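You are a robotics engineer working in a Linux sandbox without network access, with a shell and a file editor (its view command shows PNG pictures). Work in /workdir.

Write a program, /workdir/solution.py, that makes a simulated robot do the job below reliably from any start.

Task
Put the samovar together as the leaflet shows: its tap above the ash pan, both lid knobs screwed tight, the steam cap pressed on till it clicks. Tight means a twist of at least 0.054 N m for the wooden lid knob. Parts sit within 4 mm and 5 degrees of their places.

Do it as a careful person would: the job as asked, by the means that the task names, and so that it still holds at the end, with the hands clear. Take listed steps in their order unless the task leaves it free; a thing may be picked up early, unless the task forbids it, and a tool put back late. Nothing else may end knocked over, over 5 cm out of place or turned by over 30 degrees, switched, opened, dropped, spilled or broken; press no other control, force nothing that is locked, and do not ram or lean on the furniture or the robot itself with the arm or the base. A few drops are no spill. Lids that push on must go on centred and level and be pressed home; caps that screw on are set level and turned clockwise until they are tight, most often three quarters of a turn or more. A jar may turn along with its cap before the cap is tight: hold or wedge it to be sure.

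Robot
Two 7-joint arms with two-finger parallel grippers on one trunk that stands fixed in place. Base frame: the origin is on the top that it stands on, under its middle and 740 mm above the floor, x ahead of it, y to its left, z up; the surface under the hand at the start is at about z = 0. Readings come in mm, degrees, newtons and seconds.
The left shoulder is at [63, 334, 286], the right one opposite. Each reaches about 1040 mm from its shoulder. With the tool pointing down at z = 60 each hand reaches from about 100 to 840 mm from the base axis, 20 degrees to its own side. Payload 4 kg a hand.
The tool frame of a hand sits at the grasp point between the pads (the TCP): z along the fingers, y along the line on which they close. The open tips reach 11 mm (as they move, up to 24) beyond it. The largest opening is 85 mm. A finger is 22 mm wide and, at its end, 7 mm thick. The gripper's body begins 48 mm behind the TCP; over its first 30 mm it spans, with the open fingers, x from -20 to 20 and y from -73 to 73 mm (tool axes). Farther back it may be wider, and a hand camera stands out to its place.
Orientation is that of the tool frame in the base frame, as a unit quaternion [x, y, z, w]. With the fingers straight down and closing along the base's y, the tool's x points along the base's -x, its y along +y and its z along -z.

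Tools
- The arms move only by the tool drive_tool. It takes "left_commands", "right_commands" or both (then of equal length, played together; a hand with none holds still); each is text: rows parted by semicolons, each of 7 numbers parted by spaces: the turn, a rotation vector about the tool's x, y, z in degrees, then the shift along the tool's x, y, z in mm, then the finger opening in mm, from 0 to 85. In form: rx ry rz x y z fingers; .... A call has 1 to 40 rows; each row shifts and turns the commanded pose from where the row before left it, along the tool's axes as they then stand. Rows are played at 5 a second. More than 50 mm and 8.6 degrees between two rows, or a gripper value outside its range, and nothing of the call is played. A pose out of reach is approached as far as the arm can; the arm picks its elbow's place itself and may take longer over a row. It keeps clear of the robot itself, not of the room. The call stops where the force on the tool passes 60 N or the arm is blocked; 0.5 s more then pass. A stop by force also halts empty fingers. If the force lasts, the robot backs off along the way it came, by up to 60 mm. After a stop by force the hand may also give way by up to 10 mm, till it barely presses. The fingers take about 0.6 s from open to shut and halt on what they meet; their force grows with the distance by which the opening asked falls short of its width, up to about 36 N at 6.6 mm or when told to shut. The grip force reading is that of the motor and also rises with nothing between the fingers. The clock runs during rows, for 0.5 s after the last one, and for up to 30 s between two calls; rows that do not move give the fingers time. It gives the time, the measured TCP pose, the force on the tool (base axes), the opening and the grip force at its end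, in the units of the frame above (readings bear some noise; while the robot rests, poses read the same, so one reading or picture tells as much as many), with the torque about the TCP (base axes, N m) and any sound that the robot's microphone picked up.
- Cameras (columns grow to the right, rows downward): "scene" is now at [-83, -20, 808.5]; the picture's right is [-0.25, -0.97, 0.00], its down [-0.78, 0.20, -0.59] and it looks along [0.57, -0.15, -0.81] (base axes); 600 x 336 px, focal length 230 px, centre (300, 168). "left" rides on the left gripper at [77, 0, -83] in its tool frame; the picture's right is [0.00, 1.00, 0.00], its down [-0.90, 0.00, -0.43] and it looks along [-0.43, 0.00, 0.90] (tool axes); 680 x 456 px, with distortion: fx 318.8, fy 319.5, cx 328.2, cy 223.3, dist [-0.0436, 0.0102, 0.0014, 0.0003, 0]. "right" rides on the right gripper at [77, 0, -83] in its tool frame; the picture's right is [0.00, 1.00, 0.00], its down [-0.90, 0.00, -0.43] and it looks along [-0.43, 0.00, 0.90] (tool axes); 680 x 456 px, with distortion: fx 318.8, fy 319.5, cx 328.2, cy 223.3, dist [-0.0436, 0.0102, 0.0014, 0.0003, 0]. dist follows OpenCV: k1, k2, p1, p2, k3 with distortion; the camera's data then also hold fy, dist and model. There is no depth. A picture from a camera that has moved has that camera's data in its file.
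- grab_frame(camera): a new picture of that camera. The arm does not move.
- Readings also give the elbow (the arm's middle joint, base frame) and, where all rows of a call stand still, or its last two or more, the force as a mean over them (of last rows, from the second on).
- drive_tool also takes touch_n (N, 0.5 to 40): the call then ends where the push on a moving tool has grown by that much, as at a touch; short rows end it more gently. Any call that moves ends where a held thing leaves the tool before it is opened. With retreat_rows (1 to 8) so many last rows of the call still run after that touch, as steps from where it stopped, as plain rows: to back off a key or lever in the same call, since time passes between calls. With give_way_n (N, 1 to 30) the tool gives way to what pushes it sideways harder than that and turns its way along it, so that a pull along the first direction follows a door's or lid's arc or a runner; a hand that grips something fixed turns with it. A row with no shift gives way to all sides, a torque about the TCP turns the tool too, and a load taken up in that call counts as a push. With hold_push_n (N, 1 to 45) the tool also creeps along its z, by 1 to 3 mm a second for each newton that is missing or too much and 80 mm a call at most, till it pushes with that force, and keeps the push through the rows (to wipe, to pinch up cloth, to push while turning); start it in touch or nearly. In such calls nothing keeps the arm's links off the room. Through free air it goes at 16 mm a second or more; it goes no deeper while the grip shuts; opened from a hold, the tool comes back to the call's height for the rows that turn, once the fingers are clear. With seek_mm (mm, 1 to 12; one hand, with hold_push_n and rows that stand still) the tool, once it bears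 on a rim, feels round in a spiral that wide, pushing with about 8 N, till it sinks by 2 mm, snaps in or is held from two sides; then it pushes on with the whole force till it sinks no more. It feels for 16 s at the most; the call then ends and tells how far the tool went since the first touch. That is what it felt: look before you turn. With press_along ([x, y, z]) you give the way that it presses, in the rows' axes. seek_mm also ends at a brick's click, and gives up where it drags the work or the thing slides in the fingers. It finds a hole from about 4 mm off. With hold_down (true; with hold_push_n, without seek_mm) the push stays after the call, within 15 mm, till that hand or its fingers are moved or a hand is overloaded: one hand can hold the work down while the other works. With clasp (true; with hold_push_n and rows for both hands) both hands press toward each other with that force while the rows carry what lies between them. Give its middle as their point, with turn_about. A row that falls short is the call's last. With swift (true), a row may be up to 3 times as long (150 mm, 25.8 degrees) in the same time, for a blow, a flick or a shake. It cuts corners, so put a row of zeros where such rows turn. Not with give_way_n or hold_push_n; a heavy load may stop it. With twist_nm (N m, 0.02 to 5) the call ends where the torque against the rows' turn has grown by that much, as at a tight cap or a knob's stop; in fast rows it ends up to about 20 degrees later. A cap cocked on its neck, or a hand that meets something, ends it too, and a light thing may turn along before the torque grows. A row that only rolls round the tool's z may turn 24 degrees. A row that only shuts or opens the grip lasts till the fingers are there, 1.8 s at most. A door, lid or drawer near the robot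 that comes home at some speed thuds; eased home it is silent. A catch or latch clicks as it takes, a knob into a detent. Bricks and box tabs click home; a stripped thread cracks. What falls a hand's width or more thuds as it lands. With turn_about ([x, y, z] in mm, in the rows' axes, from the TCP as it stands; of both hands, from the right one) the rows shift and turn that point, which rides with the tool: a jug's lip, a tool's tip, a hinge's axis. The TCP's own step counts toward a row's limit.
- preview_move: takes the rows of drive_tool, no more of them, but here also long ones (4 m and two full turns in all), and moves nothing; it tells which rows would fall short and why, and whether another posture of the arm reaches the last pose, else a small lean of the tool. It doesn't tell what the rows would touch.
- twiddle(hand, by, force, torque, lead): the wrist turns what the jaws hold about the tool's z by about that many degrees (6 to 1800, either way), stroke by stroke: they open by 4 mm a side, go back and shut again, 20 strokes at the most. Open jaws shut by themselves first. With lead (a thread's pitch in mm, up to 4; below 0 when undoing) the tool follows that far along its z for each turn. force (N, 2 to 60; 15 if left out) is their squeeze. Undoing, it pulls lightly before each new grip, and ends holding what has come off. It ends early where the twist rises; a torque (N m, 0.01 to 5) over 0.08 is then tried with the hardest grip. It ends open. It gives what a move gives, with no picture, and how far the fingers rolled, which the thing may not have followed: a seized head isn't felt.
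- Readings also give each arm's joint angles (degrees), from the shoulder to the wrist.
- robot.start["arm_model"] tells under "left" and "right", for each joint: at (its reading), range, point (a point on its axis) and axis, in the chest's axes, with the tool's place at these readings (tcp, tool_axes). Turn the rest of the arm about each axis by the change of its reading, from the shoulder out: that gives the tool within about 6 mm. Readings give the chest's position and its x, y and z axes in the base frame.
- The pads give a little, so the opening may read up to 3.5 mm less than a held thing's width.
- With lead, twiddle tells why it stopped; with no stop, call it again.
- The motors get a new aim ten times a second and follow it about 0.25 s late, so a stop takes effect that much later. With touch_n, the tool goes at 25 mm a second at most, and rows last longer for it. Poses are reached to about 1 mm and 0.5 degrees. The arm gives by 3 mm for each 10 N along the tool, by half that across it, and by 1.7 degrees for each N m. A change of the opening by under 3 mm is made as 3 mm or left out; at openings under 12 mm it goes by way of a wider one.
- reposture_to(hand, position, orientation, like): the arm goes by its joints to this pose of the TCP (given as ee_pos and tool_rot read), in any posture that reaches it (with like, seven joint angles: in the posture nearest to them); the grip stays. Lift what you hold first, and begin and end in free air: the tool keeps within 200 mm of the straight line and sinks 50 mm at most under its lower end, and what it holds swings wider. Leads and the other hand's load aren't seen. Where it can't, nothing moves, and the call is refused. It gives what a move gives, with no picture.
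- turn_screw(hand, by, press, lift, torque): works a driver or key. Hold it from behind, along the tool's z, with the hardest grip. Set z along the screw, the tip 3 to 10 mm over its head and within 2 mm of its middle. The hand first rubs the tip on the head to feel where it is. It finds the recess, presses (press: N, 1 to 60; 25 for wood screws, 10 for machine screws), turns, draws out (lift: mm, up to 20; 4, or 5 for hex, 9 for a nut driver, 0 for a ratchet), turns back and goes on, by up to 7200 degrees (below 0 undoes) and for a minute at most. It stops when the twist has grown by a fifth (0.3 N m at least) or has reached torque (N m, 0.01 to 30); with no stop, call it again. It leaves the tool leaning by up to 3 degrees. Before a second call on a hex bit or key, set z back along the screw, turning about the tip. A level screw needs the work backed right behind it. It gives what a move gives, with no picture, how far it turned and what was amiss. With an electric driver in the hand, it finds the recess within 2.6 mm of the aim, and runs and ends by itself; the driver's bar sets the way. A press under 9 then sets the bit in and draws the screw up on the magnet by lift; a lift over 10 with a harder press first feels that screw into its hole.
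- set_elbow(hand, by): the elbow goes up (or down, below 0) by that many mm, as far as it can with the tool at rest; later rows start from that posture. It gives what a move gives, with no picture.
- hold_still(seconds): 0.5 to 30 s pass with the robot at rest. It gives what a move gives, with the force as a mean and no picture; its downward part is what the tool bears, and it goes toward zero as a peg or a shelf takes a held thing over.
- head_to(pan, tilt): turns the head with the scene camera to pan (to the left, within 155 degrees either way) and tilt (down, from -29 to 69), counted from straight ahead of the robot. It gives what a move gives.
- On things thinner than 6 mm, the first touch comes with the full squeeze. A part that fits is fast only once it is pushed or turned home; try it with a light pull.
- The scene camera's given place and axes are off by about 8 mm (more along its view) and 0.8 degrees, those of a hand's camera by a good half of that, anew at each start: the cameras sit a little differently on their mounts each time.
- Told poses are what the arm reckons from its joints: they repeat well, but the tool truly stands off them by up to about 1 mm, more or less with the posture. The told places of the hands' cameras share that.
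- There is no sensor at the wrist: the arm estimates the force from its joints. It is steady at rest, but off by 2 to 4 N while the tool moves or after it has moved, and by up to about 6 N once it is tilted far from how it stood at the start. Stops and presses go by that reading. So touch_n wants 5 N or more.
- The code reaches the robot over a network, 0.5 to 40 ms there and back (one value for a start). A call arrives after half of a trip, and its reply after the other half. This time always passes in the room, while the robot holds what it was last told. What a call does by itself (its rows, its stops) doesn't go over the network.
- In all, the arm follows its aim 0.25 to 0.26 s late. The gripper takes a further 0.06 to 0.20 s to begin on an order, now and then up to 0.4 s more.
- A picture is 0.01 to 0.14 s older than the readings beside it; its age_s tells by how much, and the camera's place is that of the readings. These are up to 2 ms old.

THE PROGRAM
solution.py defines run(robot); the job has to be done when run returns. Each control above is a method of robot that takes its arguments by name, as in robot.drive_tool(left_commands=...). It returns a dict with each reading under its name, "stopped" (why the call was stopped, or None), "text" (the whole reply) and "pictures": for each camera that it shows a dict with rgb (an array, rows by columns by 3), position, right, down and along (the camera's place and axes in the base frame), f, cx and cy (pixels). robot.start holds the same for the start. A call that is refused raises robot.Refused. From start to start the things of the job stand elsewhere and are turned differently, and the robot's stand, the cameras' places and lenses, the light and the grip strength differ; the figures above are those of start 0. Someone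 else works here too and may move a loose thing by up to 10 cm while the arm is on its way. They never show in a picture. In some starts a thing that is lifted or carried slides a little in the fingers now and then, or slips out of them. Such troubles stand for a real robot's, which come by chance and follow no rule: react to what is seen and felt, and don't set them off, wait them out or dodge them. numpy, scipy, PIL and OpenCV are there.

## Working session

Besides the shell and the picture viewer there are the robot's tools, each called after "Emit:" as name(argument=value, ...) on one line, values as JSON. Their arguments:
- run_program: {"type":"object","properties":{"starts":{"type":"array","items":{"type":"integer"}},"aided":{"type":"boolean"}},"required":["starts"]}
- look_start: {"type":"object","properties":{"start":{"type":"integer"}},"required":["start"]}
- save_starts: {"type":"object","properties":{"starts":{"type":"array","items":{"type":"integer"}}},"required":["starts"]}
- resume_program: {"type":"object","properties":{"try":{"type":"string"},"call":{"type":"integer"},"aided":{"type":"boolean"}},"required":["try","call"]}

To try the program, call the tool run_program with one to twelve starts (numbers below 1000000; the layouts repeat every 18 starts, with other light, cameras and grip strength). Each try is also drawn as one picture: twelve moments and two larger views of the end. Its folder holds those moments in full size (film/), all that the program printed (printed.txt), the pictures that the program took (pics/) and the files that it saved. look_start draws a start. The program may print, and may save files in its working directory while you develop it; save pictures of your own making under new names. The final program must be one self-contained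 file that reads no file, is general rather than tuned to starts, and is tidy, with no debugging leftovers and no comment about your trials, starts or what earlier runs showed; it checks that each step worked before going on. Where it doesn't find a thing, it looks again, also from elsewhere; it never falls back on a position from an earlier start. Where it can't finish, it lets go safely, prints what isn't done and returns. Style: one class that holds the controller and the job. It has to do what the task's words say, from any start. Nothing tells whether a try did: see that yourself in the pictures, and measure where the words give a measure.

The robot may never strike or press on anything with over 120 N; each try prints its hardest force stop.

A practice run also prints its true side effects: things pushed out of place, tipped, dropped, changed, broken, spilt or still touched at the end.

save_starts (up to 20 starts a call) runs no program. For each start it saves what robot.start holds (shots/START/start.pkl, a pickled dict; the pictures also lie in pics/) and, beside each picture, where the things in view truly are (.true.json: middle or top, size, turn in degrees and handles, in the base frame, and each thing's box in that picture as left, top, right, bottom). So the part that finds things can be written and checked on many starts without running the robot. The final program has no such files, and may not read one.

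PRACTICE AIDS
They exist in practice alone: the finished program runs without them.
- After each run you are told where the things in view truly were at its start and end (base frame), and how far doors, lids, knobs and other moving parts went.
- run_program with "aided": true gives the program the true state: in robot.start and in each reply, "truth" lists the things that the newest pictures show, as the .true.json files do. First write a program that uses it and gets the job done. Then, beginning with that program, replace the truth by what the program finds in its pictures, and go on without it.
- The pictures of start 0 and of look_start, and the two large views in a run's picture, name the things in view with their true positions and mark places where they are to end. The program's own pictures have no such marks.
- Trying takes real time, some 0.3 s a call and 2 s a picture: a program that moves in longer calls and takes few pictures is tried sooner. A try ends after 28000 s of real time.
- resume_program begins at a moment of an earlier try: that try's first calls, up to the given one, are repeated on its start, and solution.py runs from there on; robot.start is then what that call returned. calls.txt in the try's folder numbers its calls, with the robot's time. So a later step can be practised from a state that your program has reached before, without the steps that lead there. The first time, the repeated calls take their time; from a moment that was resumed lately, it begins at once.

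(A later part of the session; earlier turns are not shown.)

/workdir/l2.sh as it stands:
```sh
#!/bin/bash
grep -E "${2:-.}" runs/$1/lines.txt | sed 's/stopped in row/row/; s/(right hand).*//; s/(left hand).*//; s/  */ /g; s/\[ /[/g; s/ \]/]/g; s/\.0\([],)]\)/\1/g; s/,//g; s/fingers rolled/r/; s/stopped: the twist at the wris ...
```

Emit:
run_program(starts=[109,124,127,128,130,120,121,122,123,125,126,129], aided=true)

```text
start 109: the program ran to its end; ended at 331 s after 202 calls; force stops 0; side effects: none; picture: runs/017_start109/film.png
truly, at the start (base frame, mm): samovar foot middle [503.0, -195.0, 42.0], turned 73.0 degrees; fire grate middle [608.0, -451.0, 22.0], turned 91.0 degrees; samovar boiler middle [447.0, -428.0, 71.0], turned 91.0 degrees; flue pipe middle [389.0, -566.0, 83.0], turned 91.0 degrees; boiler lid middle [439.0, 22.0, 19.0], turned 89.0 degrees; teapot crown middle [568.0, -4.0, 29.0], turned 89.0 degrees; porcelain teapot middle [515.0, 176.0, 41.0], turned 179.0 degrees; tea strainer middle [640.0, 155.0, 29.0], turned 89.0 degrees; teapot lid middle [394.0, 177.0, 23.0], turned 89.0 degrees; ash pan middle [605.0, -346.0, 21.0], turned 91.0 degrees; tap plug middle [486.0, -568.0, 35.0], turned 91.0 degrees; wooden lid knob middle [643.0, -30.0, 21.0], turned 89.0 degrees; wooden lid knob middle [644.0, 25.0, 21.0], turned 89.0 degrees; steam cap middle [644.0, 80.0, 17.0], turned 89.0 degrees; boiler board middle [500.0, -453.0, 11.0], turned 91.0 degrees; samovar leaflet middle [228.0, 56.0, 133.0], turned 89.0 degrees
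truly, at the end (base frame, mm): samovar foot middle [503.0, -195.0, 42.0], turned 73.0 degrees; fire grate middle [608.0, -451.0, 22.0], turned 91.0 degrees; samovar boiler middle [447.0, -428.0, 71.0], turned 91.0 degrees; flue pipe middle [673.0, -251.0, 75.0], turned 125.0 degrees; boiler lid middle [439.0, 22.0, 19.0], turned 89.0 degrees; teapot crown middle [591.0, -555.0, 29.0], turned 29.0 degrees; porcelain teapot middle [515.0, 176.0, 41.0], turned 179.0 degrees; tea strainer middle [272.0, -334.0, 24.0], turned -17.0 degrees; teapot lid middle [668.0, -126.0, 15.0], turned 29.0 degrees; ash pan middle [605.0, -346.0, 21.0], turned 91.0 degrees; tap plug middle [343.0, -327.0, 19.0], turned 85.0 degrees; wooden lid knob middle [423.0, -344.0, 18.0], turned -59.0 degrees; wooden lid knob middle [430.0, -283.0, 10.0], turned -78.0 degrees; steam cap middle [288.0, -427.0, 7.0], turned 3.0 degrees; boiler board middle [500.0, -453.0, 11.0], turned 91.0 degrees

start 124: the program ran to its end; ended at 314 s after 191 calls; force stops 0; side effects: none; picture: runs/017_start124/film.png
truly, at the start (base frame, mm): samovar foot middle [514.0, -176.0, 42.0], turned 109.0 degrees; fire grate middle [618.0, -460.0, 22.0], turned 92.0 degrees; samovar boiler middle [457.0, -439.0, 71.0], turned 92.0 degrees; flue pipe middle [402.0, -578.0, 83.0], turned 92.0 degrees; boiler lid middle [433.0, 20.0, 19.0], turned 89.0 degrees; teapot crown middle [563.0, -8.0, 29.0], turned 89.0 degrees; porcelain teapot middle [512.0, 173.0, 41.0], turned 179.0 degrees; tea strainer middle [636.0, 150.0, 29.0], turned 89.0 degrees; teapot lid middle [391.0, 176.0, 23.0], turned 89.0 degrees; ash pan middle [614.0, -355.0, 21.0], turned 92.0 degrees; tap plug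 middle [499.0, -578.0, 35.0], turned 92.0 degrees; wooden lid knob middle [637.0, -35.0, 21.0], turned 89.0 degrees; wooden lid knob middle [638.0, 20.0, 21.0], turned 89.0 degrees; steam cap middle [640.0, 75.0, 17.0], turned 89.0 degrees; boiler board middle [511.0, -463.0, 11.0], turned 92.0 degrees; teapot board middle [515.0, 93.0, 4.0], turned 89.0 degrees
truly, at the end (base frame, mm):

start 127: the program ran to its end; ended at 324 s after 193 calls; force stops 0; side effects: hw sam knob1 on the floor; picture: runs/017_start127/film.png
truly, at the start (base frame, mm): samovar foot middle [503.0, -195.0, 42.0], turned 73.0 degrees; fire grate middle [608.0, -451.0, 22.0], turned 91.0 degrees; samovar boiler middle [447.0, -428.0, 71.0], turned 91.0 degrees; flue pipe middle [389.0, -566.0, 83.0], turned 91.0 degrees; boiler lid middle [439.0, 22.0, 19.0], turned 89.0 degrees; teapot crown middle [568.0, -4.0, 29.0], turned 89.0 degrees; porcelain teapot middle [515.0, 176.0, 41.0], turned 179.0 degrees; tea strainer middle [640.0, 155.0, 29.0], turned 89.0 degrees; teapot lid middle [394.0, 177.0, 23.0], turned 89.0 degrees; ash pan middle [605.0, -346.0, 21.0], turned 91.0 degrees; tap plug middle [486.0, -568.0, 35.0], turned 91.0 degrees; wooden lid knob middle [643.0, -30.0, 21.0], turned 89.0 degrees; wooden lid knob middle [644.0, 25.0, 21.0], turned 89.0 degrees; steam cap middle [644.0, 80.0, 17.0], turned 89.0 degrees; teapot board middle [519.0, 96.0, 4.0], turned 89.0 degrees; boiler board middle [500.0, -453.0, 11.0], turned 91.0 degrees
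truly, at the end (base frame, mm): samovar foot middle [503.0, -195.0, 42.0], turned 73.0 degrees; fire grate middle [608.0, -451.0, 22.0], turned 91.0 degrees; samovar boiler middle [389.0, -473.0, 71.0], turned 119.0 degrees; flue pipe middle [382.0, -661.0, 28.0], turned -157.0 degrees; boiler lid middle [439.0, 22.0, 19.0], turned 89.0 degrees; teapot crown middle [272.0, -510.0, 21.0], turned 28.0 degrees; porcelain teapot middle [515.0, 176.0, 41.0], turned 179.0 degrees; tea strainer middle [391.0, -309.0, 29.0], turned -29.0 degrees; teapot lid middle [677.0, -128.0, 15.0], turned 61.0 degrees; ash pan middle [605.0, -346.0, 21.0], turned 91.0 degrees; tap plug middle [698.0, -273.0, 8.0], turned 39.0 degrees; wooden lid knob middle [594.0, -555.0, 21.0], turned 89.0 degrees; wooden lid knob middle [477.0, -266.0, -730.0], turned 85.0 degrees; steam cap middle [312.0, -403.0, 7.0], turned -20.0 degrees; boiler board middle [500.0, -453.0, 11.0], turned 91.0 degrees

start 128: the program ran to its end; ended at 317 s after 201 calls; force stops 0; side effects: hw sam strainer on the floor; picture: runs/017_start128/film.png
truly, at the start (base frame, mm): samovar foot middle [474.0, -212.0, 42.0], turned 100.0 degrees; fire grate middle [614.0, -462.0, 22.0], turned 90.0 degrees; samovar boiler middle [453.0, -437.0, 71.0], turned 90.0 degrees; flue pipe middle [394.0, -575.0, 83.0], turned 90.0 degrees; boiler lid middle [443.0, 16.0, 19.0], turned 90.0 degrees; teapot crown middle [573.0, -9.0, 29.0], turned 90.0 degrees; porcelain teapot middle [519.0, 171.0, 41.0], turned 180.0 degrees; tea strainer middle [643.0, 151.0, 29.0], turned 90.0 degrees; teapot lid middle [397.0, 171.0, 23.0], turned 90.0 degrees; ash pan middle [613.0, -357.0, 21.0], turned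 90.0 degrees; tap plug middle [491.0, -577.0, 35.0], turned 90.0 degrees; wooden lid knob middle [648.0, -34.0, 21.0], turned 90.0 degrees; wooden lid knob middle [648.0, 21.0, 21.0], turned 90.0 degrees; steam cap middle [648.0, 76.0, 17.0], turned 90.0 degrees; boiler board middle [506.0, -462.0, 11.0], turned 90.0 degrees; teapot board middle [523.0, 91.0, 4.0], turned 90.0 degrees
truly, at the end (base frame, mm): samovar foot middle [474.0, -212.0, 42.0], turned 100.0 degrees; fire grate middle [614.0, -462.0, 22.0], turned 90.0 degrees; samovar boiler middle [453.0, -437.0, 71.0], turned 90.0 degrees; flue pipe middle [292.0, -395.0, 75.0], turned 118.0 degrees; boiler lid middle [443.0, 16.0, 19.0], turned 90.0 degrees; teapot crown middle [609.0, -561.0, 29.0], turned 20.0 degrees; porcelain teapot middle [514.0, 169.0, 41.0], turned 178.0 degrees; tea strainer middle [1233.0, -713.0, -716.0], turned 82.0 degrees; teapot lid middle [575.0, -116.0, 15.0], turned 92.0 degrees; ash pan middle [613.0, -357.0, 21.0], turned 90.0 degrees; tap plug middle [289.0, -271.0, 11.0], turned 91.0 degrees; wooden lid knob middle [610.0, -63.0, 18.0], turned 42.0 degrees; wooden lid knob middle [687.0, -168.0, 10.0], turned 68.0 degrees; steam cap middle [609.0, -261.0, 9.0], turned 111.0 degrees; boiler board middle [506.0, -462.0, 11.0], turned 90.0 degrees

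start 130: the program ran to its end; ended at 333 s after 203 calls; force stops 0; side effects: hw sam flue on the floor; hw sam pot was dropped, not set down; hw sam crown was dropped, not set down; hw sam flue was dropped, not set down; picture: runs/017_start130/film.png
truly, at the start (base frame, mm): samovar foot middle [502.0, -197.0, 42.0], turned 104.0 degrees; fire grate middle [615.0, -466.0, 22.0], turned 87.0 degrees; samovar boiler middle [456.0, -433.0, 71.0], turned 87.0 degrees; flue pipe middle [390.0, -567.0, 83.0], turned 87.0 degrees; boiler lid middle [449.0, 22.0, 19.0], turned 91.0 degrees; teapot crown middle [580.0, -1.0, 29.0], turned 91.0 degrees; porcelain teapot middle [522.0, 178.0, 41.0], turned -179.0 degrees; tea strainer middle [648.0, 160.0, 29.0], turned 91.0 degrees; teapot lid middle [401.0, 176.0, 23.0], turned 91.0 degrees; ash pan middle [620.0, -361.0, 21.0], turned 87.0 degrees; tap plug middle [487.0, -575.0, 35.0], turned 87.0 degrees; wooden lid knob middle [655.0, -25.0, 21.0], turned 91.0 degrees; wooden lid knob middle [654.0, 30.0, 21.0], turned 91.0 degrees; steam cap middle [654.0, 85.0, 17.0], turned 91.0 degrees; boiler board middle [508.0, -460.0, 11.0], turned 87.0 degrees; teapot board middle [528.0, 98.0, 4.0], turned 91.0 degrees
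truly, at the end (base frame, mm): samovar foot middle [502.0, -197.0, 42.0], turned 104.0 degrees; fire grate middle [615.0, -466.0, 22.0], turned 87.0 degrees; samovar boiler middle [456.0, -433.0, 71.0], turned 87.0 degrees; boiler lid middle [449.0, 22.0, 19.0], turned 91.0 degrees; teapot crown middle [126.0, -415.0, 21.0], turned 87.0 degrees; porcelain teapot middle [278.0, -532.0, 33.0], turned 169.0 degrees; tea strainer middle [630.0, -123.0, 24.0], turned 68.0 degrees; teapot lid middle [615.0, -563.0, 23.0], turned 32.0 degrees; ash pan middle [620.0, -361.0, 21.0], turned 87.0 degrees; tap plug middle [583.0, -144.0, 8.0], turned 176.0 degrees; wooden lid knob middle [335.0, -726.0, 10.0], turned -131.0 degrees; wooden lid knob middle [335.0, -334.0, 10.0], turned 158.0 degrees; steam cap middle [680.0, -200.0, 9.0], turned 73.0 degrees; boiler board middle [508.0, -460.0, 11.0], turned 87.0 degrees

start 120: the program ran to its end; ended at 295 s after 183 calls; force stops 0; side effects: hw sam flue on the floor; hw sam crown on the floor; picture: runs/017_start120/film.png
truly, at the start (base frame, mm): samovar foot middle [493.0, -167.0, 42.0], turned 80.0 degrees; fire grate middle [615.0, -440.0, 22.0], turned 93.0 degrees; samovar boiler middle [453.0, -425.0, 71.0], turned 93.0 degrees; flue pipe middle [402.0, -565.0, 83.0], turned 93.0 degrees; boiler lid middle [435.0, 15.0, 19.0], turned 90.0 degrees; teapot crown middle [565.0, -10.0, 29.0], turned 90.0 degrees; porcelain teapot middle [510.0, 170.0, 41.0], turned 180.0 degrees; tea strainer middle [635.0, 150.0, 29.0], turned 90.0 degrees; teapot lid middle [389.0, 170.0, 23.0], turned 90.0 degrees; ash pan middle [608.0, -336.0, 21.0], turned 93.0 degrees; tap plug middle [499.0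, -562.0, 35.0], turned 93.0 degrees; wooden lid knob middle [640.0, -35.0, 21.0], turned 90.0 degrees; wooden lid knob middle [640.0, 20.0, 21.0], turned 90.0 degrees; steam cap middle [640.0, 75.0, 17.0], turned 90.0 degrees; teapot board middle [515.0, 90.0, 4.0], turned 90.0 degrees; boiler board middle [507.0, -447.0, 11.0], turned 93.0 degrees
truly, at the end (base frame, mm): samovar foot middle [493.0, -167.0, 42.0], turned 80.0 degrees; fire grate middle [615.0, -440.0, 22.0], turned 93.0 degrees; samovar boiler middle [453.0, -425.0, 71.0], turned 93.0 degrees; flue pipe middle [1610.0, -524.0, -716.0], turned -15.0 degrees; boiler lid middle [435.0, 15.0, 19.0], turned 90.0 degrees; teapot crown middle [-316.0, 320.0, -709.0], turned 27.0 degrees; porcelain teapot middle [510.0, 170.0, 41.0], turned -180.0 degrees; tea strainer middle [231.0, -154.0, 23.0], turned 104.0 degrees; teapot lid middle [299.0, -306.0, 15.0], turned 30.0 degrees; ash pan middle [606.0, -337.0, 21.0], turned 94.0 degrees; tap plug middle [499.0, -562.0, 35.0], turned 93.0 degrees; wooden lid knob middle [670.0, -120.0, 13.0], turned 88.0 degrees; wooden lid knob middle [373.0, -354.0, 18.0], turned -114.0 degrees; steam cap middle [607.0, -125.0, 9.0], turned 59.0 degrees; boiler board middle [507.0, -447.0, 11.0], turned 93.0 degrees

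start 121: the program ran to its end; ended at 326 s after 200 calls; force stops 0; side effects: none; picture: runs/017_start121/film.png
truly, at the start (base frame, mm): samovar foot middle [474.0, -192.0, 42.0], turned 101.0 degrees; fire grate middle [628.0, -447.0, 22.0], turned 91.0 degrees; samovar boiler middle [466.0, -425.0, 71.0], turned 91.0 degrees; flue pipe middle [410.0, -564.0, 83.0], turned 91.0 degrees; boiler lid middle [448.0, 21.0, 19.0], turned 93.0 degrees; teapot crown middle [579.0, 2.0, 29.0], turned 93.0 degrees; porcelain teapot middle [517.0, 179.0, 41.0], turned -177.0 degrees; tea strainer middle [642.0, 165.0, 29.0], turned 93.0 degrees; teapot lid middle [396.0, 174.0, 23.0], turned 93.0 degrees; ash pan middle [624.0, -342.0, 21.0], turned 91.0 degrees; tap plug middle [507.0, -565.0, 35.0], turned 91.0 degrees; wooden lid knob middle [655.0, -20.0, 21.0], turned 93.0 degrees; wooden lid knob middle [653.0, 35.0, 21.0], turned 93.0 degrees; steam cap middle [651.0, 90.0, 17.0], turned 93.0 degrees; boiler board middle [520.0, -449.0, 11.0], turned 91.0 degrees; teapot board middle [525.0, 100.0, 4.0], turned 93.0 degrees
truly, at the end (base frame, mm): samovar foot middle [474.0, -192.0, 42.0], turned 101.0 degrees; fire grate middle [628.0, -447.0, 22.0], turned 91.0 degrees; samovar boiler middle [466.0, -425.0, 71.0], turned 91.0 degrees; flue pipe middle [604.0, -224.0, 25.0], turned 46.0 degrees; boiler lid middle [448.0, 21.0, 19.0], turned 93.0 degrees; teapot crown middle [651.0, -548.0, 29.0], turned 39.0 degrees; porcelain teapot middle [517.0, 179.0, 41.0], turned -177.0 degrees; tea strainer middle [320.0, -318.0, 21.0], turned 13.0 degrees; teapot lid middle [302.0, -502.0, 15.0], turned 7.0 degrees; ash pan middle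 [624.0, -342.0, 21.0], turned 91.0 degrees; tap plug middle [662.0, -270.0, 8.0], turned 93.0 degrees; wooden lid knob middle [274.0, -309.0, 10.0], turned -129.0 degrees; wooden lid knob middle [652.0, 34.0, 21.0], turned 90.0 degrees; steam cap middle [646.0, -64.0, 9.0], turned -114.0 degrees; boiler board middle [520.0, -449.0, 11.0], turned 91.0 degrees

start 122: the program ran to its end; ended at 334 s after 206 calls; force stops 0; side effects: hw sam flue on the floor; hw sam crown on the floor; hw sam flue was dropped, not set down; hw sam pot was dropped, not set down; hw sam crown was dropped, not set down; picture: runs/017_start122/film.png
truly, at the start (base frame, mm): samovar foot middle [496.0, -201.0, 42.0], turned 83.0 degrees; fire grate middle [619.0, -459.0, 22.0], turned 89.0 degrees; samovar boiler middle [459.0, -430.0, 71.0], turned 89.0 degrees; flue pipe middle [397.0, -566.0, 83.0], turned 89.0 degrees; boiler lid middle [435.0, 15.0, 19.0], turned 90.0 degrees; teapot crown middle [565.0, -10.0, 29.0], turned 90.0 degrees; porcelain teapot middle [510.0, 170.0, 41.0], turned 180.0 degrees; tea strainer middle [635.0, 150.0, 29.0], turned 90.0 degrees; teapot lid middle [389.0, 170.0, 23.0], turned 90.0 degrees; ash pan middle [621.0, -354.0, 21.0], turned 89.0 degrees; tap plug middle [494.0, -571.0, 35.0], turned 89.0 degrees; wooden lid knob middle [640.0, -35.0, 21.0], turned 90.0 degrees; wooden lid knob middle [640.0, 20.0, 21.0], turned 90.0 degrees; steam cap middle [640.0, 75.0, 17.0], turned 90.0 degrees; teapot board middle [515.0, 90.0, 4.0], turned 90.0 degrees; boiler board middle [511.0, -457.0, 11.0], turned 89.0 degrees
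truly, at the end (base frame, mm): samovar foot middle [496.0, -201.0, 42.0], turned 83.0 degrees; fire grate middle [619.0, -459.0, 22.0], turned 89.0 degrees; samovar boiler middle [411.0, -313.0, 73.0], turned 49.0 degrees; boiler lid middle [435.0, 15.0, 19.0], turned 90.0 degrees; teapot crown middle [167.0, -1456.0, -716.0], turned 44.0 degrees; porcelain teapot middle [269.0, -517.0, 33.0], turned -178.0 degrees; tea strainer middle [135.0, -481.0, 21.0], turned -39.0 degrees; teapot lid middle [386.0, -264.0, 48.0], turned 6.0 degrees; ash pan middle [621.0, -354.0, 21.0], turned 89.0 degrees; tap plug middle [308.0, -355.0, 8.0], turned 52.0 degrees; wooden lid knob middle [609.0, -260.0, 13.0], turned 91.0 degrees; wooden lid knob middle [618.0, -554.0, 21.0], turned 65.0 degrees; steam cap middle [667.0, -199.0, 9.0], turned 119.0 degrees; boiler board middle [511.0, -457.0, 11.0], turned 89.0 degrees

start 123: the program ran to its end; ended at 310 s after 194 calls; force stops 0; side effects: hw sam flue on the floor; hw sam flue was dropped, not set down; hw sam crown was dropped, not set down; picture: runs/017_start123/film.png
truly, at the start (base frame, mm): samovar foot middle [505.0, -216.0, 42.0], turned 91.0 degrees; fire grate middle [610.0, -456.0, 22.0], turned 91.0 degrees; samovar boiler middle [449.0, -434.0, 71.0], turned 91.0 degrees; flue pipe middle [392.0, -572.0, 83.0], turned 91.0 degrees; boiler lid middle [448.0, 12.0, 19.0], turned 90.0 degrees; teapot crown middle [578.0, -13.0, 29.0], turned 90.0 degrees; porcelain teapot middle [523.0, 167.0, 41.0], turned -180.0 degrees; tea strainer middle [648.0, 147.0, 29.0], turned 90.0 degrees; teapot lid middle [402.0, 167.0, 23.0], turned 90.0 degrees; ash pan middle [608.0, -351.0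, 21.0], turned 91.0 degrees; tap plug middle [489.0, -573.0, 35.0], turned 91.0 degrees; wooden lid knob middle [653.0, -38.0, 21.0], turned 90.0 degrees; wooden lid knob middle [653.0, 17.0, 21.0], turned 90.0 degrees; steam cap middle [653.0, 72.0, 17.0], turned 90.0 degrees; boiler board middle [502.0, -458.0, 11.0], turned 91.0 degrees; teapot board middle [528.0, 87.0, 4.0], turned 90.0 degrees
truly, at the end (base frame, mm): samovar foot middle [505.0, -216.0, 42.0], turned 91.0 degrees; fire grate middle [610.0, -456.0, 22.0], turned 91.0 degrees; samovar boiler middle [449.0, -434.0, 71.0], turned 91.0 degrees; boiler lid middle [448.0, 12.0, 19.0], turned 90.0 degrees; teapot crown middle [612.0, -597.0, 29.0], turned 13.0 degrees; porcelain teapot middle [523.0, 167.0, 41.0], turned -180.0 degrees; tea strainer middle [106.0, -420.0, 21.0], turned -135.0 degrees; teapot lid middle [713.0, -76.0, 16.0], turned 40.0 degrees; ash pan middle [608.0, -351.0, 21.0], turned 91.0 degrees; tap plug middle [290.0, -303.0, 27.0], turned 92.0 degrees; wooden lid knob middle [608.0, -258.0, 13.0], turned 84.0 degrees; steam cap middle [671.0, -196.0, 9.0], turned 90.0 degrees; boiler board middle [502.0, -458.0, 11.0], turned 91.0 degrees

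start 125: the program ran to its end; ended at 339 s after 207 calls; force stops 0; side effects: none; picture: runs/017_start125/film.png
truly, at the start (base frame, mm): samovar foot middle [499.0, -180.0, 42.0], turned 57.0 degrees; fire grate middle [623.0, -450.0, 22.0], turned 90.0 degrees; samovar boiler middle [462.0, -425.0, 71.0], turned 90.0 degrees; flue pipe middle [403.0, -562.0, 83.0], turned 90.0 degrees; boiler lid middle [427.0, 24.0, 19.0], turned 88.0 degrees; teapot crown middle [556.0, -6.0, 29.0], turned 88.0 degrees; porcelain teapot middle [508.0, 176.0, 41.0], turned 178.0 degrees; tea strainer middle [632.0, 152.0, 29.0], turned 88.0 degrees; teapot lid middle [387.0, 181.0, 23.0], turned 88.0 degrees; ash pan middle [622.0, -345.0, 21.0], turned 90.0 degrees; tap plug middle [500.0, -565.0, 35.0], turned 90.0 degrees; wooden lid knob middle [630.0, -33.0, 21.0], turned 88.0 degrees; wooden lid knob middle [632.0, 22.0, 21.0], turned 88.0 degrees; steam cap middle [635.0, 76.0, 17.0], turned 88.0 degrees; boiler board middle [515.0, -450.0, 11.0], turned 90.0 degrees; teapot board middle [510.0, 96.0, 4.0], turned 88.0 degrees
truly, at the end (base frame, mm): samovar foot middle [499.0, -180.0, 42.0], turned 57.0 degrees; fire grate middle [623.0, -450.0, 22.0], turned 90.0 degrees; samovar boiler middle [462.0, -425.0, 71.0], turned 90.0 degrees; flue pipe middle [225.0, -421.0, 24.0], turned 34.0 degrees; boiler lid middle [427.0, 24.0, 19.0], turned 88.0 degrees; teapot crown middle [676.0, -120.0, 21.0], turned 57.0 degrees; porcelain teapot middle [308.0, -554.0, 43.0], turned -145.0 degrees; tea strainer middle [652.0, -185.0, 21.0], turned -121.0 degrees; teapot lid middle [314.0, -350.0, 15.0], turned 7.0 degrees; ash pan middle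 [622.0, -345.0, 21.0], turned 90.0 degrees; tap plug middle [624.0, -553.0, 35.0], turned 90.0 degrees; wooden lid knob middle [279.0, -374.0, 10.0], turned 159.0 degrees; wooden lid knob middle [531.0, -268.0, 13.0], turned 116.0 degrees; steam cap middle [665.0, -238.0, 7.0], turned 41.0 degrees; boiler board middle [515.0, -450.0, 11.0], turned 90.0 degrees

start 126: the program ran to its end; ended at 305 s after 192 calls; force stops 0; side effects: hw sam top broken; picture: runs/017_start126/film.png
truly, at the start (base frame, mm): samovar foot middle [506.0, -165.0, 42.0], turned 58.0 degrees; fire grate middle [609.0, -456.0, 22.0], turned 89.0 degrees; samovar boiler middle [449.0, -428.0, 71.0], turned 89.0 degrees; flue pipe middle [388.0, -564.0, 83.0], turned 89.0 degrees; boiler lid middle [445.0, 39.0, 19.0], turned 90.0 degrees; teapot crown middle [575.0, 13.0, 29.0], turned 90.0 degrees; porcelain teapot middle [521.0, 193.0, 41.0], turned 180.0 degrees; tea strainer middle [646.0, 172.0, 29.0], turned 90.0 degrees; teapot lid middle [400.0, 194.0, 23.0], turned 90.0 degrees; ash pan middle [610.0, -351.0, 21.0], turned 89.0 degrees; tap plug middle [485.0, -569.0, 35.0], turned 89.0 degrees; wooden lid knob middle [650.0, -13.0, 21.0], turned 90.0 degrees; wooden lid knob middle [650.0, 42.0, 21.0], turned 90.0 degrees; steam cap middle [651.0, 97.0, 17.0], turned 90.0 degrees; teapot board middle [526.0, 113.0, 4.0], turned 90.0 degrees; boiler board middle [501.0, -454.0, 11.0], turned 89.0 degrees
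truly, at the end (base frame, mm): samovar foot middle [506.0, -165.0, 42.0], turned 58.0 degrees; fire grate middle [609.0, -456.0, 22.0], turned 89.0 degrees; samovar boiler middle [449.0, -428.0, 71.0], turned 89.0 degrees; flue pipe middle [289.0, -320.0, 75.0], turned 124.0 degrees; boiler lid middle [445.0, 39.0, 19.0], turned 90.0 degrees; teapot crown middle [304.0, -509.0, 21.0], turned 109.0 degrees; porcelain teapot middle [521.0, 193.0, 41.0], turned 180.0 degrees; tea strainer middle [643.0, -158.0, 21.0], turned -104.0 degrees; teapot lid middle [-14095.0, 9603.0, -60754.0], turned 163.0 degrees; ash pan middle [610.0, -351.0, 21.0], turned 89.0 degrees; tap plug middle [627.0, -567.0, 16.0], turned 82.0 degrees; wooden lid knob middle [662.0, -123.0, 10.0], turned -158.0 degrees; wooden lid knob middle [541.0, -91.0, 10.0], turned -11.0 degrees; steam cap middle [583.0, -193.0, 9.0], turned -170.0 degrees; boiler board middle [501.0, -454.0, 11.0], turned 89.0 degrees

start 129: the program ran to its end; ended at 385 s after 227 calls; force stops 0; side effects: none; picture: runs/017_start129/film.png
truly, at the start (base frame, mm): samovar foot middle [511.0, -157.0, 42.0], turned 94.0 degrees; fire grate middle [616.0, -458.0, 22.0], turned 88.0 degrees; samovar boiler middle [456.0, -427.0, 71.0], turned 88.0 degrees; flue pipe middle [392.0, -562.0, 83.0], turned 88.0 degrees; boiler lid middle [435.0, 15.0, 19.0], turned 90.0 degrees; teapot crown middle [565.0, -10.0, 29.0], turned 90.0 degrees; porcelain teapot middle [510.0, 170.0, 41.0], turned 180.0 degrees; tea strainer middle [635.0, 150.0, 29.0], turned 90.0 degrees; teapot lid middle [389.0, 170.0, 23.0], turned 90.0 degrees; ash pan middle [619.0, -353.0, 21.0], turned 88.0 degrees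; tap plug middle [489.0, -568.0, 35.0], turned 88.0 degrees; wooden lid knob middle [640.0, -35.0, 21.0], turned 90.0 degrees; wooden lid knob middle [640.0, 20.0, 21.0], turned 90.0 degrees; steam cap middle [640.0, 75.0, 17.0], turned 90.0 degrees; boiler board middle [508.0, -454.0, 11.0], turned 88.0 degrees; teapot board middle [515.0, 90.0, 4.0], turned 90.0 degrees
truly, at the end (base frame, mm): samovar foot middle [510.0, -158.0, 42.0], turned 93.0 degrees; fire grate middle [616.0, -458.0, 22.0], turned 88.0 degrees; samovar boiler middle [418.0, -407.0, 65.0], turned 96.0 degrees; flue pipe middle [428.0, -346.0, 61.0], turned 148.0 degrees; boiler lid middle [435.0, 15.0, 19.0], turned 90.0 degrees; teapot crown middle [613.0, -556.0, 29.0], turned 30.0 degrees; porcelain teapot middle [287.0, -237.0, 33.0], turned 171.0 degrees; tea strainer middle [634.0, 150.0, 29.0], turned 90.0 degrees; teapot lid middle [514.0, -288.0, 22.0], turned 58.0 degrees; ash pan middle [619.0, -353.0, 21.0], turned 88.0 degrees; tap plug middle [325.0, -362.0, 8.0], turned 119.0 degrees; wooden lid knob middle [610.0, -131.0, 13.0], turned 92.0 degrees; steam cap middle [665.0, -257.0, 9.0], turned 87.0 degrees; boiler board middle [508.0, -454.0, 11.0], turned 88.0 degrees
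```

```bash
cd /workdir
for s in 109 124 127 128 130 120 121 122 123 125 126 129; do echo "== $s"; grep -E 'DROP|SETBACK|AFTER|no spot' runs/017_start$s/lines.txt | sed 's/array//g' | cut -c1-150; done
```

```text
== 109
61 DROP tap plug h 160 v 200 edge ['thud'] (([ 3., 34.]), 'z', [0.0, 39.0], 'tilt', 78)
78 DROP flue pipe h 35 v 200  [] (([2., 1.]), 'z', [0.0, 150.0], 'tilt', 0)
93 DROP left knob h 80 v 0 edge [] (([  5., -57.]), 'z', [4.0, 31.0], 'tilt', 90)
107 DROP right knob h 280 v 0  ['thud'] (([132.,  99.]), 'z', [4.0, 31.0], 'tilt', 90)
122 DROP steam cap h 160 v 100  ['thud'] (([-1., 18.]), 'z', [-3.0, 18.0], 'tilt', 90)
140 DROP crown h 35 v 200  [] (([-21.,   0.]), 'z', [8.0, 49.0], 'tilt', 0)
157 DROP strainer h 160 v 0  ['thud'] (([-17., -32.]), 'z', [-18.0, 66.0], 'tilt', 78)
174 DROP teapot lid h 160 v 0  ['thud'] (([-2.,  3.]), 'z', [0.0, 30.0], 'tilt', 0)
174 no spot teapot
== 124
54 SETBACK tap plug it slipped out of the fingers
55 AFTER tap plug [([499.0, -578.0, 35.0], 0)]
72 DROP flue pipe h 160 v 200  ['thud'] (([-140.,  -69.]), 'z', [-16.0, 63.0], 'tilt', 92)
80 SETBACK left knob there is no clear way
93 AFTER left knob [([637.0, -34.0, 21.0], 0), ([638.0, 20.0, 21.0], 0)]
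107 DROP right knob h 160 v 200  ['thud'] (([-23., -19.]), 'z', [-4.0, 23.0], 'tilt', 90)
116 SETBACK steam cap it slipped out of the fingers
117 AFTER steam cap [([656.0, 86.0, 15.0], 90)]
128 SETBACK crown it slipped out of the fingers
129 AFTER crown [([560.0, -10.0, 29.0], 0)]
143 DROP strainer h 160 v 200  ['thud'] (([  -0., -127.]), 'z', [168.0, 209.0], 'tilt', 0)
159 DROP teapot lid h 80 v 200  [] (([-218.,  440.]), 'z', [8.0, 38.0], 'tilt', 0)
162 SETBACK teapot it is not where it was
163 AFTER teapot [([512.0, 173.0, 41.0], 0)]
== 127
61 DROP tap plug h 80 v 200  [] (([ 30., -23.]), 'z', [-7.0, 22.0], 'tilt', 100)
72 SETBACK flue pipe it slipped out of the fingers
73 AFTER flue pipe [([388.0, -567.0, 83.0], 0)]
87 DROP left knob h 80 v 200  [] (([-19.,   0.]), 'z', [8.0, 34.0], 'tilt', 0)
101 DROP right knob h 280 v 200  ['thud, thud, thud, thud'] (([-134.,  -14.]), 'z', [-744.0, -717.0], 'tilt', 90)
119 DROP steam cap h 35 v 100  [] (([23., 38.]), 'z', [-3.0, 18.0], 'tilt', 90)
136 DROP crown h 35 v 200  [] (([-10.,   5.]), 'z', [0.0, 41.0], 'tilt', 0)
151 DROP strainer h 35 v 200 edge [] (([ -6., -14.]), 'z', [8.0, 49.0], 'tilt', 0)
166 DROP teapot lid h 35 v 100  [] (([9., 2.]), 'z', [0.0, 30.0], 'tilt', 0)
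166 no spot teapot
== 128
62 DROP tap plug h 80 v 200  ['thud'] (([ 0., 44.]), 'z', [-8.0, 31.0], 'tilt', 78)
76 DROP flue pipe h 35 v 200  [] (([  1., -13.]), 'z', [0.0, 150.0], 'tilt', 0)
90 DROP left knob h 160 v 200  ['thud'] (([ -2., 140.]), 'z', [4.0, 31.0], 'tilt', 90)
104 DROP right knob h 35 v 0  [] (([-1., 75.]), 'z', [4.0, 31.0], 'tilt', 90)
119 DROP steam cap h 160 v 100  ['thud'] (([0., 3.]), 'z', [0.0, 18.0], 'tilt', 0)
134 DROP crown h 35 v 200  [] (([-4.,  2.]), 'z', [8.0, 49.0], 'tilt', 0)
148 DROP strainer h 160 v 200  ['thud, thud, thud'] (([ 560., -517.]), 'z', [-756.0, -676.0], 'tilt', 78)
163 DROP teapot lid h 80 v 200  ['thud'] (([-33.,  21.]), 'z', [0.0, 30.0], 'tilt', 0)
172 SETBACK teapot it slipped out of the fingers
173 AFTER teapot [([514.0, 169.0, 41.0], 0)]
== 130
61 DROP tap plug h 80 v 200  [] (([-10.,   1.]), 'z', [0.0, 54.0], 'tilt', 0)
77 DROP flue pipe h 160 v 100  ['thud, thud, thud'] (([54., -1.]), 'z', [-755.0, -677.0], 'tilt', 92)
91 DROP left knob h 280 v 200  ['thud'] (([  42., -204.]), 'z', [-4.0, 23.0], 'tilt', 90)
105 DROP right knob h 160 v 200  ['thud'] (([ 45., -95.]), 'z', [-4.0, 23.0], 'tilt', 90)
119 DROP steam cap h 35 v 200  [] (([8., 0.]), 'z', [0.0, 18.0], 'tilt', 0)
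133 DROP crown h 280 v 200  ['thud'] (([-161., -177.]), 'z', [0.0, 41.0], 'tilt', 0)
147 DROP strainer h 280 v 0  ['thud'] (([-38.,  14.]), 'z', [-10.0, 58.0], 'tilt', 78)
162 DROP teapot lid h 280 v 0  ['thud'] (([-3., -6.]), 'z', [8.0, 38.0], 'tilt', 0)
176 DROP teapot h 160 v 100  ['thud'] (([-13., -10.]), 'z', [0.0, 66.0], 'tilt', 0)
== 120
49 SETBACK tap plug it stands a little differently than was thought
50 AFTER tap plug [([499.0, -562.0, 35.0], 0)]
67 DROP flue pipe h 80 v 100  ['thud, thud, thud'] (([ 553., -261.]), 'z', [-752.0, -680.0], 'tilt', 92)
81 DROP left knob h 160 v 100  ['thud'] (([2., 0.]), 'z', [0.0, 26.0], 'tilt', 0)
96 DROP right knob h 80 v 200  [] (([ 82., 151.]), 'z', [4.0, 31.0], 'tilt', 90)
110 DROP steam cap h 280 v 0  ['thud'] (([-1., -0.]), 'z', [0.0, 18.0], 'tilt', 0)
125 DROP crown h 80 v 200  ['thud, thud, thud'] (([-1044.,   478.]), 'z', [-762.0, -647.0], 'tilt', 79)
140 DROP strainer h 160 v 100  ['thud'] (([-56.,  74.]), 'z', [-1.0, 46.0], 'tilt', 175)
155 DROP teapot lid h 280 v 100  ['thud'] (([ 7., 60.]), 'z', [0.0, 30.0], 'tilt', 0)
155 no spot teapot
== 121
61 DROP tap plug h 35 v 200  [] (([-2.,  3.]), 'z', [0.0, 54.0], 'tilt', 0)
79 DROP flue pipe h 35 v 100 edge [] (([65., 68.]), 'z', [-6.0, 56.0], 'tilt', 93)
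97 DROP left knob h 80 v 100  [] (([-7., 70.]), 'z', [-4.0, 23.0], 'tilt', 90)
106 SETBACK right knob it slipped out of the fingers
107 AFTER right knob [([284.0, -298.0, 10.0], 90), ([652.0, 34.0, 21.0], 0)]
117 SETBACK steam cap it slipped out of the fingers
118 AFTER steam cap [([646.0, -64.0, 9.0], 141)]
136 DROP crown h 80 v 100  [] (([18.,  2.]), 'z', [8.0, 49.0], 'tilt', 0)
153 DROP strainer h 80 v 200  [] (([ 30., -89.]), 'z', [0.0, 41.0], 'tilt', 180)
172 DROP teapot lid h 80 v 100  ['thud'] (([12.,  5.]), 'z', [0.0, 30.0], 'tilt', 0)
172 no spot teapot
== 122
62 DROP tap plug h 160 v 200 edge ['thud'] (([-4., -8.]), 'z', [0.0, 54.0], 'tilt', 1)
79 DROP flue pipe h 80 v 200  ['thud, thud'] (([293., -31.]), 'z', [-755.0, -678.0], 'tilt', 92)
93 DROP left knob h 80 v 0  [] (([-0., -0.]), 'z', [0.0, 26.0], 'tilt', 0)
107 DROP right knob h 35 v 0  [] (([-1.,  0.]), 'z', [8.0, 34.0], 'tilt', 0)
121 DROP steam cap h 160 v 100  ['thud'] (([-5., -2.]), 'z', [0.0, 18.0], 'tilt', 0)
135 DROP crown h 280 v 200  ['thud, thud, thud'] (([-120., -942.]), 'z', [-737.0, -696.0], 'tilt', 0)
149 DROP strainer h 160 v 200  ['thud'] (([-154.,  -31.]), 'z', [0.0, 41.0], 'tilt', 180)
165 DROP teapot lid h 80 v 200 edge [] (([-25.,  33.]), 'z', [19.0, 78.0], 'tilt', 33)
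179 DROP teapot h 160 v 100  ['thud'] (([-21.,   0.]), 'z', [0.0, 66.0], 'tilt', 0)
== 123
60 DROP tap plug h 160 v 200  ['thud'] (([-1.,  3.]), 'z', [0.0, 54.0], 'tilt', 0)
76 DROP flue pipe h 160 v 100  ['thud, thud'] (([ 335., -115.]), 'z', [-756.0, -677.0], 'tilt', 92)
91 DROP left knob h 35 v 0  [] (([-1.,  1.]), 'z', [0.0, 26.0], 'tilt', 0)
105 DROP right knob h 280 v 0  ['thud'] (([ -60., -113.]), 'z', [-5.0, 31.0], 'tilt', 57)
119 DROP steam cap h 35 v 0  [] (([-1., -1.]), 'z', [0.0, 18.0], 'tilt', 0)
133 DROP crown h 160 v 200  ['thud'] (([  2., -40.]), 'z', [8.0, 49.0], 'tilt', 0)
149 DROP strainer h 280 v 0  ['thud, thud'] (([-182., -182.]), 'z', [0.0, 41.0], 'tilt', 180)
166 DROP teapot lid h 280 v 100  ['thud'] (([43., 58.]), 'z', [-2.0, 33.0], 'tilt', 4)
166 no spot teapot
== 125
60 DROP tap plug h 35 v 0  [] (([-1., -0.]), 'z', [8.0, 62.0], 'tilt', 0)
75 DROP flue pipe h 280 v 200  ['thud'] (([-145., -189.]), 'z', [-10.0, 58.0], 'tilt', 92)
91 DROP left knob h 35 v 0  [] (([-5., 70.]), 'z', [-4.0, 23.0], 'tilt', 90)
106 DROP right knob h 35 v 200  [] (([-81., -15.]), 'z', [-5.0, 31.0], 'tilt', 124)
120 DROP steam cap h 160 v 200  ['thud'] (([-6., 12.]), 'z', [-3.0, 18.0], 'tilt', 90)
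134 DROP crown h 35 v 0  [] (([3., 4.]), 'z', [0.0, 41.0], 'tilt', 0)
149 DROP strainer h 160 v 0  ['thud'] (([42., 67.]), 'z', [0.0, 41.0], 'tilt', 180)
164 DROP teapot lid h 280 v 200  ['thud'] (([23., 88.]), 'z', [0.0, 30.0], 'tilt', 0)
180 DROP teapot h 80 v 100  [] (([ 19., -44.]), 'z', [-43.0, 128.0], 'tilt', 69)
== 126
60 DROP tap plug h 80 v 200  ['thud'] (([ 19., -15.]), 'z', [1.0, 30.0], 'tilt', 100)
75 DROP flue pipe h 160 v 200  ['thud'] (([ -1., -14.]), 'z', [0.0, 150.0], 'tilt', 0)
89 DROP left knob h 35 v 0  [] (([-8., 64.]), 'z', [-4.0, 23.0], 'tilt', 90)
103 DROP right knob h 160 v 200  ['thud'] (([50.,  2.]), 'z', [-4.0, 23.0], 'tilt', 90)
119 DROP steam cap h 80 v 200  ['thud'] (([-25.,   2.]), 'z', [0.0, 18.0], 'tilt', 0)
135 DROP crown h 80 v 0  ['thud'] (([ 12., -63.]), 'z', [0.0, 41.0], 'tilt', 0)
149 DROP strainer h 280 v 0  ['thud'] (([32., 94.]), 'z', [0.0, 41.0], 'tilt', 180)
164 DROP teapot lid h 280 v 200  ['crash, thud'] (([-14703.,   9858.]), 'z', [-60782.0, -60725.0], 'tilt', 156)
164 no spot teapot
== 129
63 DROP tap plug h 35 v 200 edge [] (([-21.,   1.]), 'z', [-7.0, 22.0], 'tilt', 100)
80 DROP flue pipe h 80 v 200 edge [] (([  1., -39.]), 'z', [37.0, 195.0], 'tilt', 8)
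94 DROP left knob h 80 v 200  [] (([-1., -6.]), 'z', [0.0, 26.0], 'tilt', 0)
110 DROP right knob h 35 v 100  [] (([-2.,  0.]), 'z', [0.0, 26.0], 'tilt', 0)
126 DROP steam cap h 35 v 200  [] (([-2., -2.]), 'z', [0.0, 18.0], 'tilt', 0)
141 DROP crown h 80 v 200  [] (([-6., -1.]), 'z', [8.0, 49.0], 'tilt', 0)
149 SETBACK strainer there is no clear way
162 AFTER strainer [([634.0, 150.0, 29.0], 0)]
179 DROP teapot lid h 35 v 100 edge [] (([-13.,   4.]), 'z', [-8.0, 51.0], 'tilt', 28)
197 DROP teapot h 35 v 200  [] (([-4., -0.]), 'z', [0.0, 66.0], 'tilt', 0)
```

```bash
cd /workdir && cat lg.py; for x in "124 54" "124 116" "124 128" "127 72" "128 172" "121 106" "121 117"; do set -- $x; echo "=== $1"; python lg.py 017_start$1 $(($2-4)) $(($2)) | cut -c1-260; done
```

```text
"""lg.py RUN FROM TO : compact call log"""
import re,sys,numpy as np
np.set_printoptions(precision=1,suppress=True,linewidth=200)
txt=open(f'runs/{sys.argv[1]}/log.txt').read(); hand='right'
for m in re.finditer(r'^(\d+) (\w+) (\{.*?) -> (.*?)(?=^\d+ \w+ \{|\Z)',txt,re.S|re.M):
    n=int(m[1]); h=re.search(r"'(left|right)",m[3]); hand=h[1] if h else hand
    if not int(sys.argv[2])<=n<=int(sys.argv[3]) or m[2]=='grab_frame': continue
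    g=lambda k:(re.search(hand+'_'+k+r': (.*)',m[4]) or [0,''])[1]
    rest=' '.join(l for l in m[4].split('\n') if l and not re.match(r'(left_|right_|time_s|chest|head)',l))
    a=re.search(r"position': (\[.*?\])",m[3]); a=np.array(eval(a[1])) if a else m[3][20:66] if m[2]=='drive_tool' else ''
    print(n,m[2][:5],a,(re.search(r'time_s: (\S+)',m[4]) or [0,''])[1],g('ee_pos'),'F',g('ft_force'),'T',g('wrist_torque'),'w',g('width'),rest[:200])
=== 124
50 drive -0.000 0.000 -0.000 0.000 0.000 4.925 41.800;- 115.1 [498.7, -578.7, 62.2] F [-1.9, -0.1, -0.2] T [-0.12, -0.27, 0.32] w 41.5 right joints allow a turn about the tool's z of: [260.0, -190.0]
51 drive 0.000 0.000 0.000 0.000 0.000 0.000 0.000'} 116.7 [498.8, -578.7, 62.7] F [-1.8, 0.2, -0.6] T [-0.08, -0.22, 0.24] w 27.5 right joints allow a turn about the tool's z of: [260.0, -190.0]
53 drive 0.000 0.000 0.000 -0.000 -0.000 -7.425 0.000;0 118.2 [498.9, -578.9, 93.7] F [-1.0, -0.7, -2.9] T [-0.1, -0.12, -0.06] w 0.0 right joints allow a turn about the tool's z of: [250.0, -190.0] stopped in row 5 (right hand): the held thing left the tool; 
54 drive 0.000 0.000 0.000 0.000 0.000 0.000 35.800'} 119.3 [498.7, -578.9, 93.7] F [-1.0, -0.7, -3.2] T [-0.1, -0.13, -0.06] w 36.0 right joints allow a turn about the tool's z of: [250.0, -190.0]
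=== 124
112 drive 0.000 0.000 0.000 0.000 -0.000 4.833 29.800;0. 200.8 [638.7, 75.6, 36.4] F [-1.6, 0.0, 0.6] T [-0.14, -0.24, 0.21] w 30.5 right joints allow a turn about the tool's z of: [90.0, -280.0]
113 drive 0.000 0.000 0.000 0.000 0.000 0.000 0.000'} 201.9 [638.7, 75.7, 36.6] F [-1.5, 0.1, 0.9] T [-0.15, -0.23, 0.21] w 14.8 right joints allow a turn about the tool's z of: [90.0, -280.0]
115 drive 0.000 -0.000 0.000 -0.000 0.000 -6.866 0.000;0 204.1 [639.3, 75.1, 70.6] F [-1.3, -0.4, -2.3] T [-0.19, -0.17, 0.15] w 0.0 right joints allow a turn about the tool's z of: [80.0, -280.0] stopped in row 6 (right hand): the held thing left the tool; th
116 drive 0.000 0.000 0.000 0.000 0.000 0.000 23.800'} 205.2 [639.3, 75.1, 70.6] F [-1.3, -0.5, -2.3] T [-0.19, -0.16, 0.16] w 24.0 right joints allow a turn about the tool's z of: [80.0, -280.0]
=== 124
124 drive 0.000 0.000 0.000 0.000 0.000 0.000 0.000'} 215.6 [562.6, -7.9, 49.5] F [-0.8, -1.0, 0.1] T [-0.01, -0.18, 0.27] w 76.5 right joints allow a turn about the tool's z of: [110.0, -300.0]
126 drive -0.000 -0.000 -0.000 0.000 -0.000 -7.449 0.000 217.6 [562.8, -8.3, 94.4] F [-0.8, -0.3, -1.7] T [-0.13, -0.1, 0.05] w 46.8 right joints allow a turn about the tool's z of: [110.0, -300.0] stopped in row 7 (right hand): the held thing left the tool; t
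127 repos [ 291.3 -240.8  209.6] 221.2 [291.1, -241.2, 209.9] F [0.1, 0.0, -0.7] T [-0.09, 0.14, 0.19] w 0.0 
128 drive 0.000 0.000 0.000 0.000 0.000 0.000 84.600'} 222.5 [291.2, -241.2, 209.7] F [0.2, 0.1, -0.7] T [-0.11, 0.14, 0.22] w 84.5 right joints allow a turn about the tool's z of: [90.0, -250.0]
=== 127
69 drive -0.000 -0.000 -0.000 -0.000 -0.000 -7.962 0.00 142.9 [389.8, -566.0, 203.2] F [-0.4, 0.5, -0.8] T [-0.11, -0.09, -0.03] w 41.8 right joints allow a turn about the tool's z of: [250.0, -240.0]
70 repos [ 388.3 -566.9  263.7] 144.6 [388.3, -566.8, 263.9] F [1.0, 1.2, 0.1] T [-0.27, -0.2, 0.04] w 41.8 
71 repos [ 388.3 -566.9  323.7] 145.7 [389.5, -567.5, 287.4] F [-0.7, -0.8, 0.7] T [-0.14, -0.26, -0.01] w 0.0 heard: thud stopped (right hand): the held thing left the tool; the commanded pose is now the measured one
72 drive 0.000 0.000 0.000 0.000 0.000 0.000 49.800'} 146.8 [389.3, -567.3, 285.3] F [-0.1, -0.8, 0.8] T [-0.01, -0.17, 0.04] w 49.7 right joints allow a turn about the tool's z of: [240.0, -180.0]
=== 128
168 drive -0.000 -0.000 -0.000 0.802 -0.000 4.547 22.000 273.1 [463.8, 169.9, 53.6] F [-1.1, 1.2, 3.5] T [-0.19, -0.25, 0.09] w 22.3 right joints allow a turn about the tool's z of: [140.0, -240.0]
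169 drive 0.000 0.000 0.000 0.000 0.000 0.000 0.000'} 274.0 [463.8, 170.0, 53.6] F [-1.3, 1.3, 3.3] T [-0.2, -0.27, 0.09] w 8.1 right joints allow a turn about the tool's z of: [140.0, -240.0]
171 drive -0.000 -0.000 0.000 -1.269 0.000 -7.199 0.000; 276.0 [463.9, 170.3, 101.7] F [0.5, 1.0, 0.9] T [-0.15, 0.09, 0.0] w 0.0 right joints allow a turn about the tool's z of: [140.0, -240.0] stopped in row 7 (right hand): the held thing left the tool; the 
172 drive 0.000 0.000 0.000 0.000 0.000 0.000 16.000'} 277.1 [463.9, 170.3, 101.8] F [0.5, 1.0, 0.9] T [-0.14, 0.09, 0.0] w 16.1 right joints allow a turn about the tool's z of: [140.0, -240.0]
=== 121
102 drive 0.000 -0.000 -0.000 0.000 0.000 4.754 34.800;0 184.9 [653.1, 33.8, 39.3] F [-0.9, 0.4, 0.6] T [0.03, -0.18, -0.01] w 34.9 right joints allow a turn about the tool's z of: [190.0, -190.0]
103 drive 0.000 0.000 0.000 0.000 0.000 0.000 0.000'} 186.0 [653.3, 33.7, 39.8] F [-0.7, 0.1, 1.2] T [0.02, -0.18, 0.01] w 19.6 right joints allow a turn about the tool's z of: [190.0, -190.0]
105 drive -0.000 0.000 -0.000 -0.000 -0.000 -7.754 0.000 188.1 [653.1, 34.0, 78.8] F [-1.5, 0.1, -0.7] T [0.05, -0.34, -0.13] w 0.0 right joints allow a turn about the tool's z of: [180.0, -190.0] stopped in row 6 (right hand): the held thing left the tool; th
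106 drive 0.000 0.000 0.000 0.000 0.000 0.000 28.800'} 189.2 [653.1, 34.0, 78.8] F [-1.5, -0.2, -0.6] T [0.09, -0.31, -0.12] w 28.7 right joints allow a turn about the tool's z of: [180.0, -190.0]
=== 121
113 drive 0.000 0.000 0.000 0.000 0.000 0.000 0.000'} 196.8 [649.3, 86.1, 35.9] F [0.7, -0.5, 1.3] T [0.03, -0.02, 0.09] w 15.6 right joints allow a turn about the tool's z of: [220.0, -160.0]
115 drive 0.000 0.000 0.000 1.202 -0.000 -6.819 0.000;0. 198.7 [648.9, 86.2, 69.6] F [-0.3, 0.0, -0.5] T [0.05, -0.07, -0.02] w 15.6 right joints allow a turn about the tool's z of: [220.0, -160.0]
116 repos [ 542.2 -250.5  255.8] 201.2 [644.5, -79.3, 165.9] F [-0.1, -3.0, 3.4] T [0.2, -0.01, -0.18] w 0.0 heard: thud stopped (right hand): the held thing left the tool; the commanded pose is now the measured one
117 drive 0.000 0.000 0.000 0.000 0.000 0.000 23.800'} 203.1 [645.3, -79.8, 166.9] F [-1.0, -0.8, 0.1] T [0.0, -0.19, -0.01] w 24.0 right joints allow a turn about the tool's z of: [250.0, -150.0]
```

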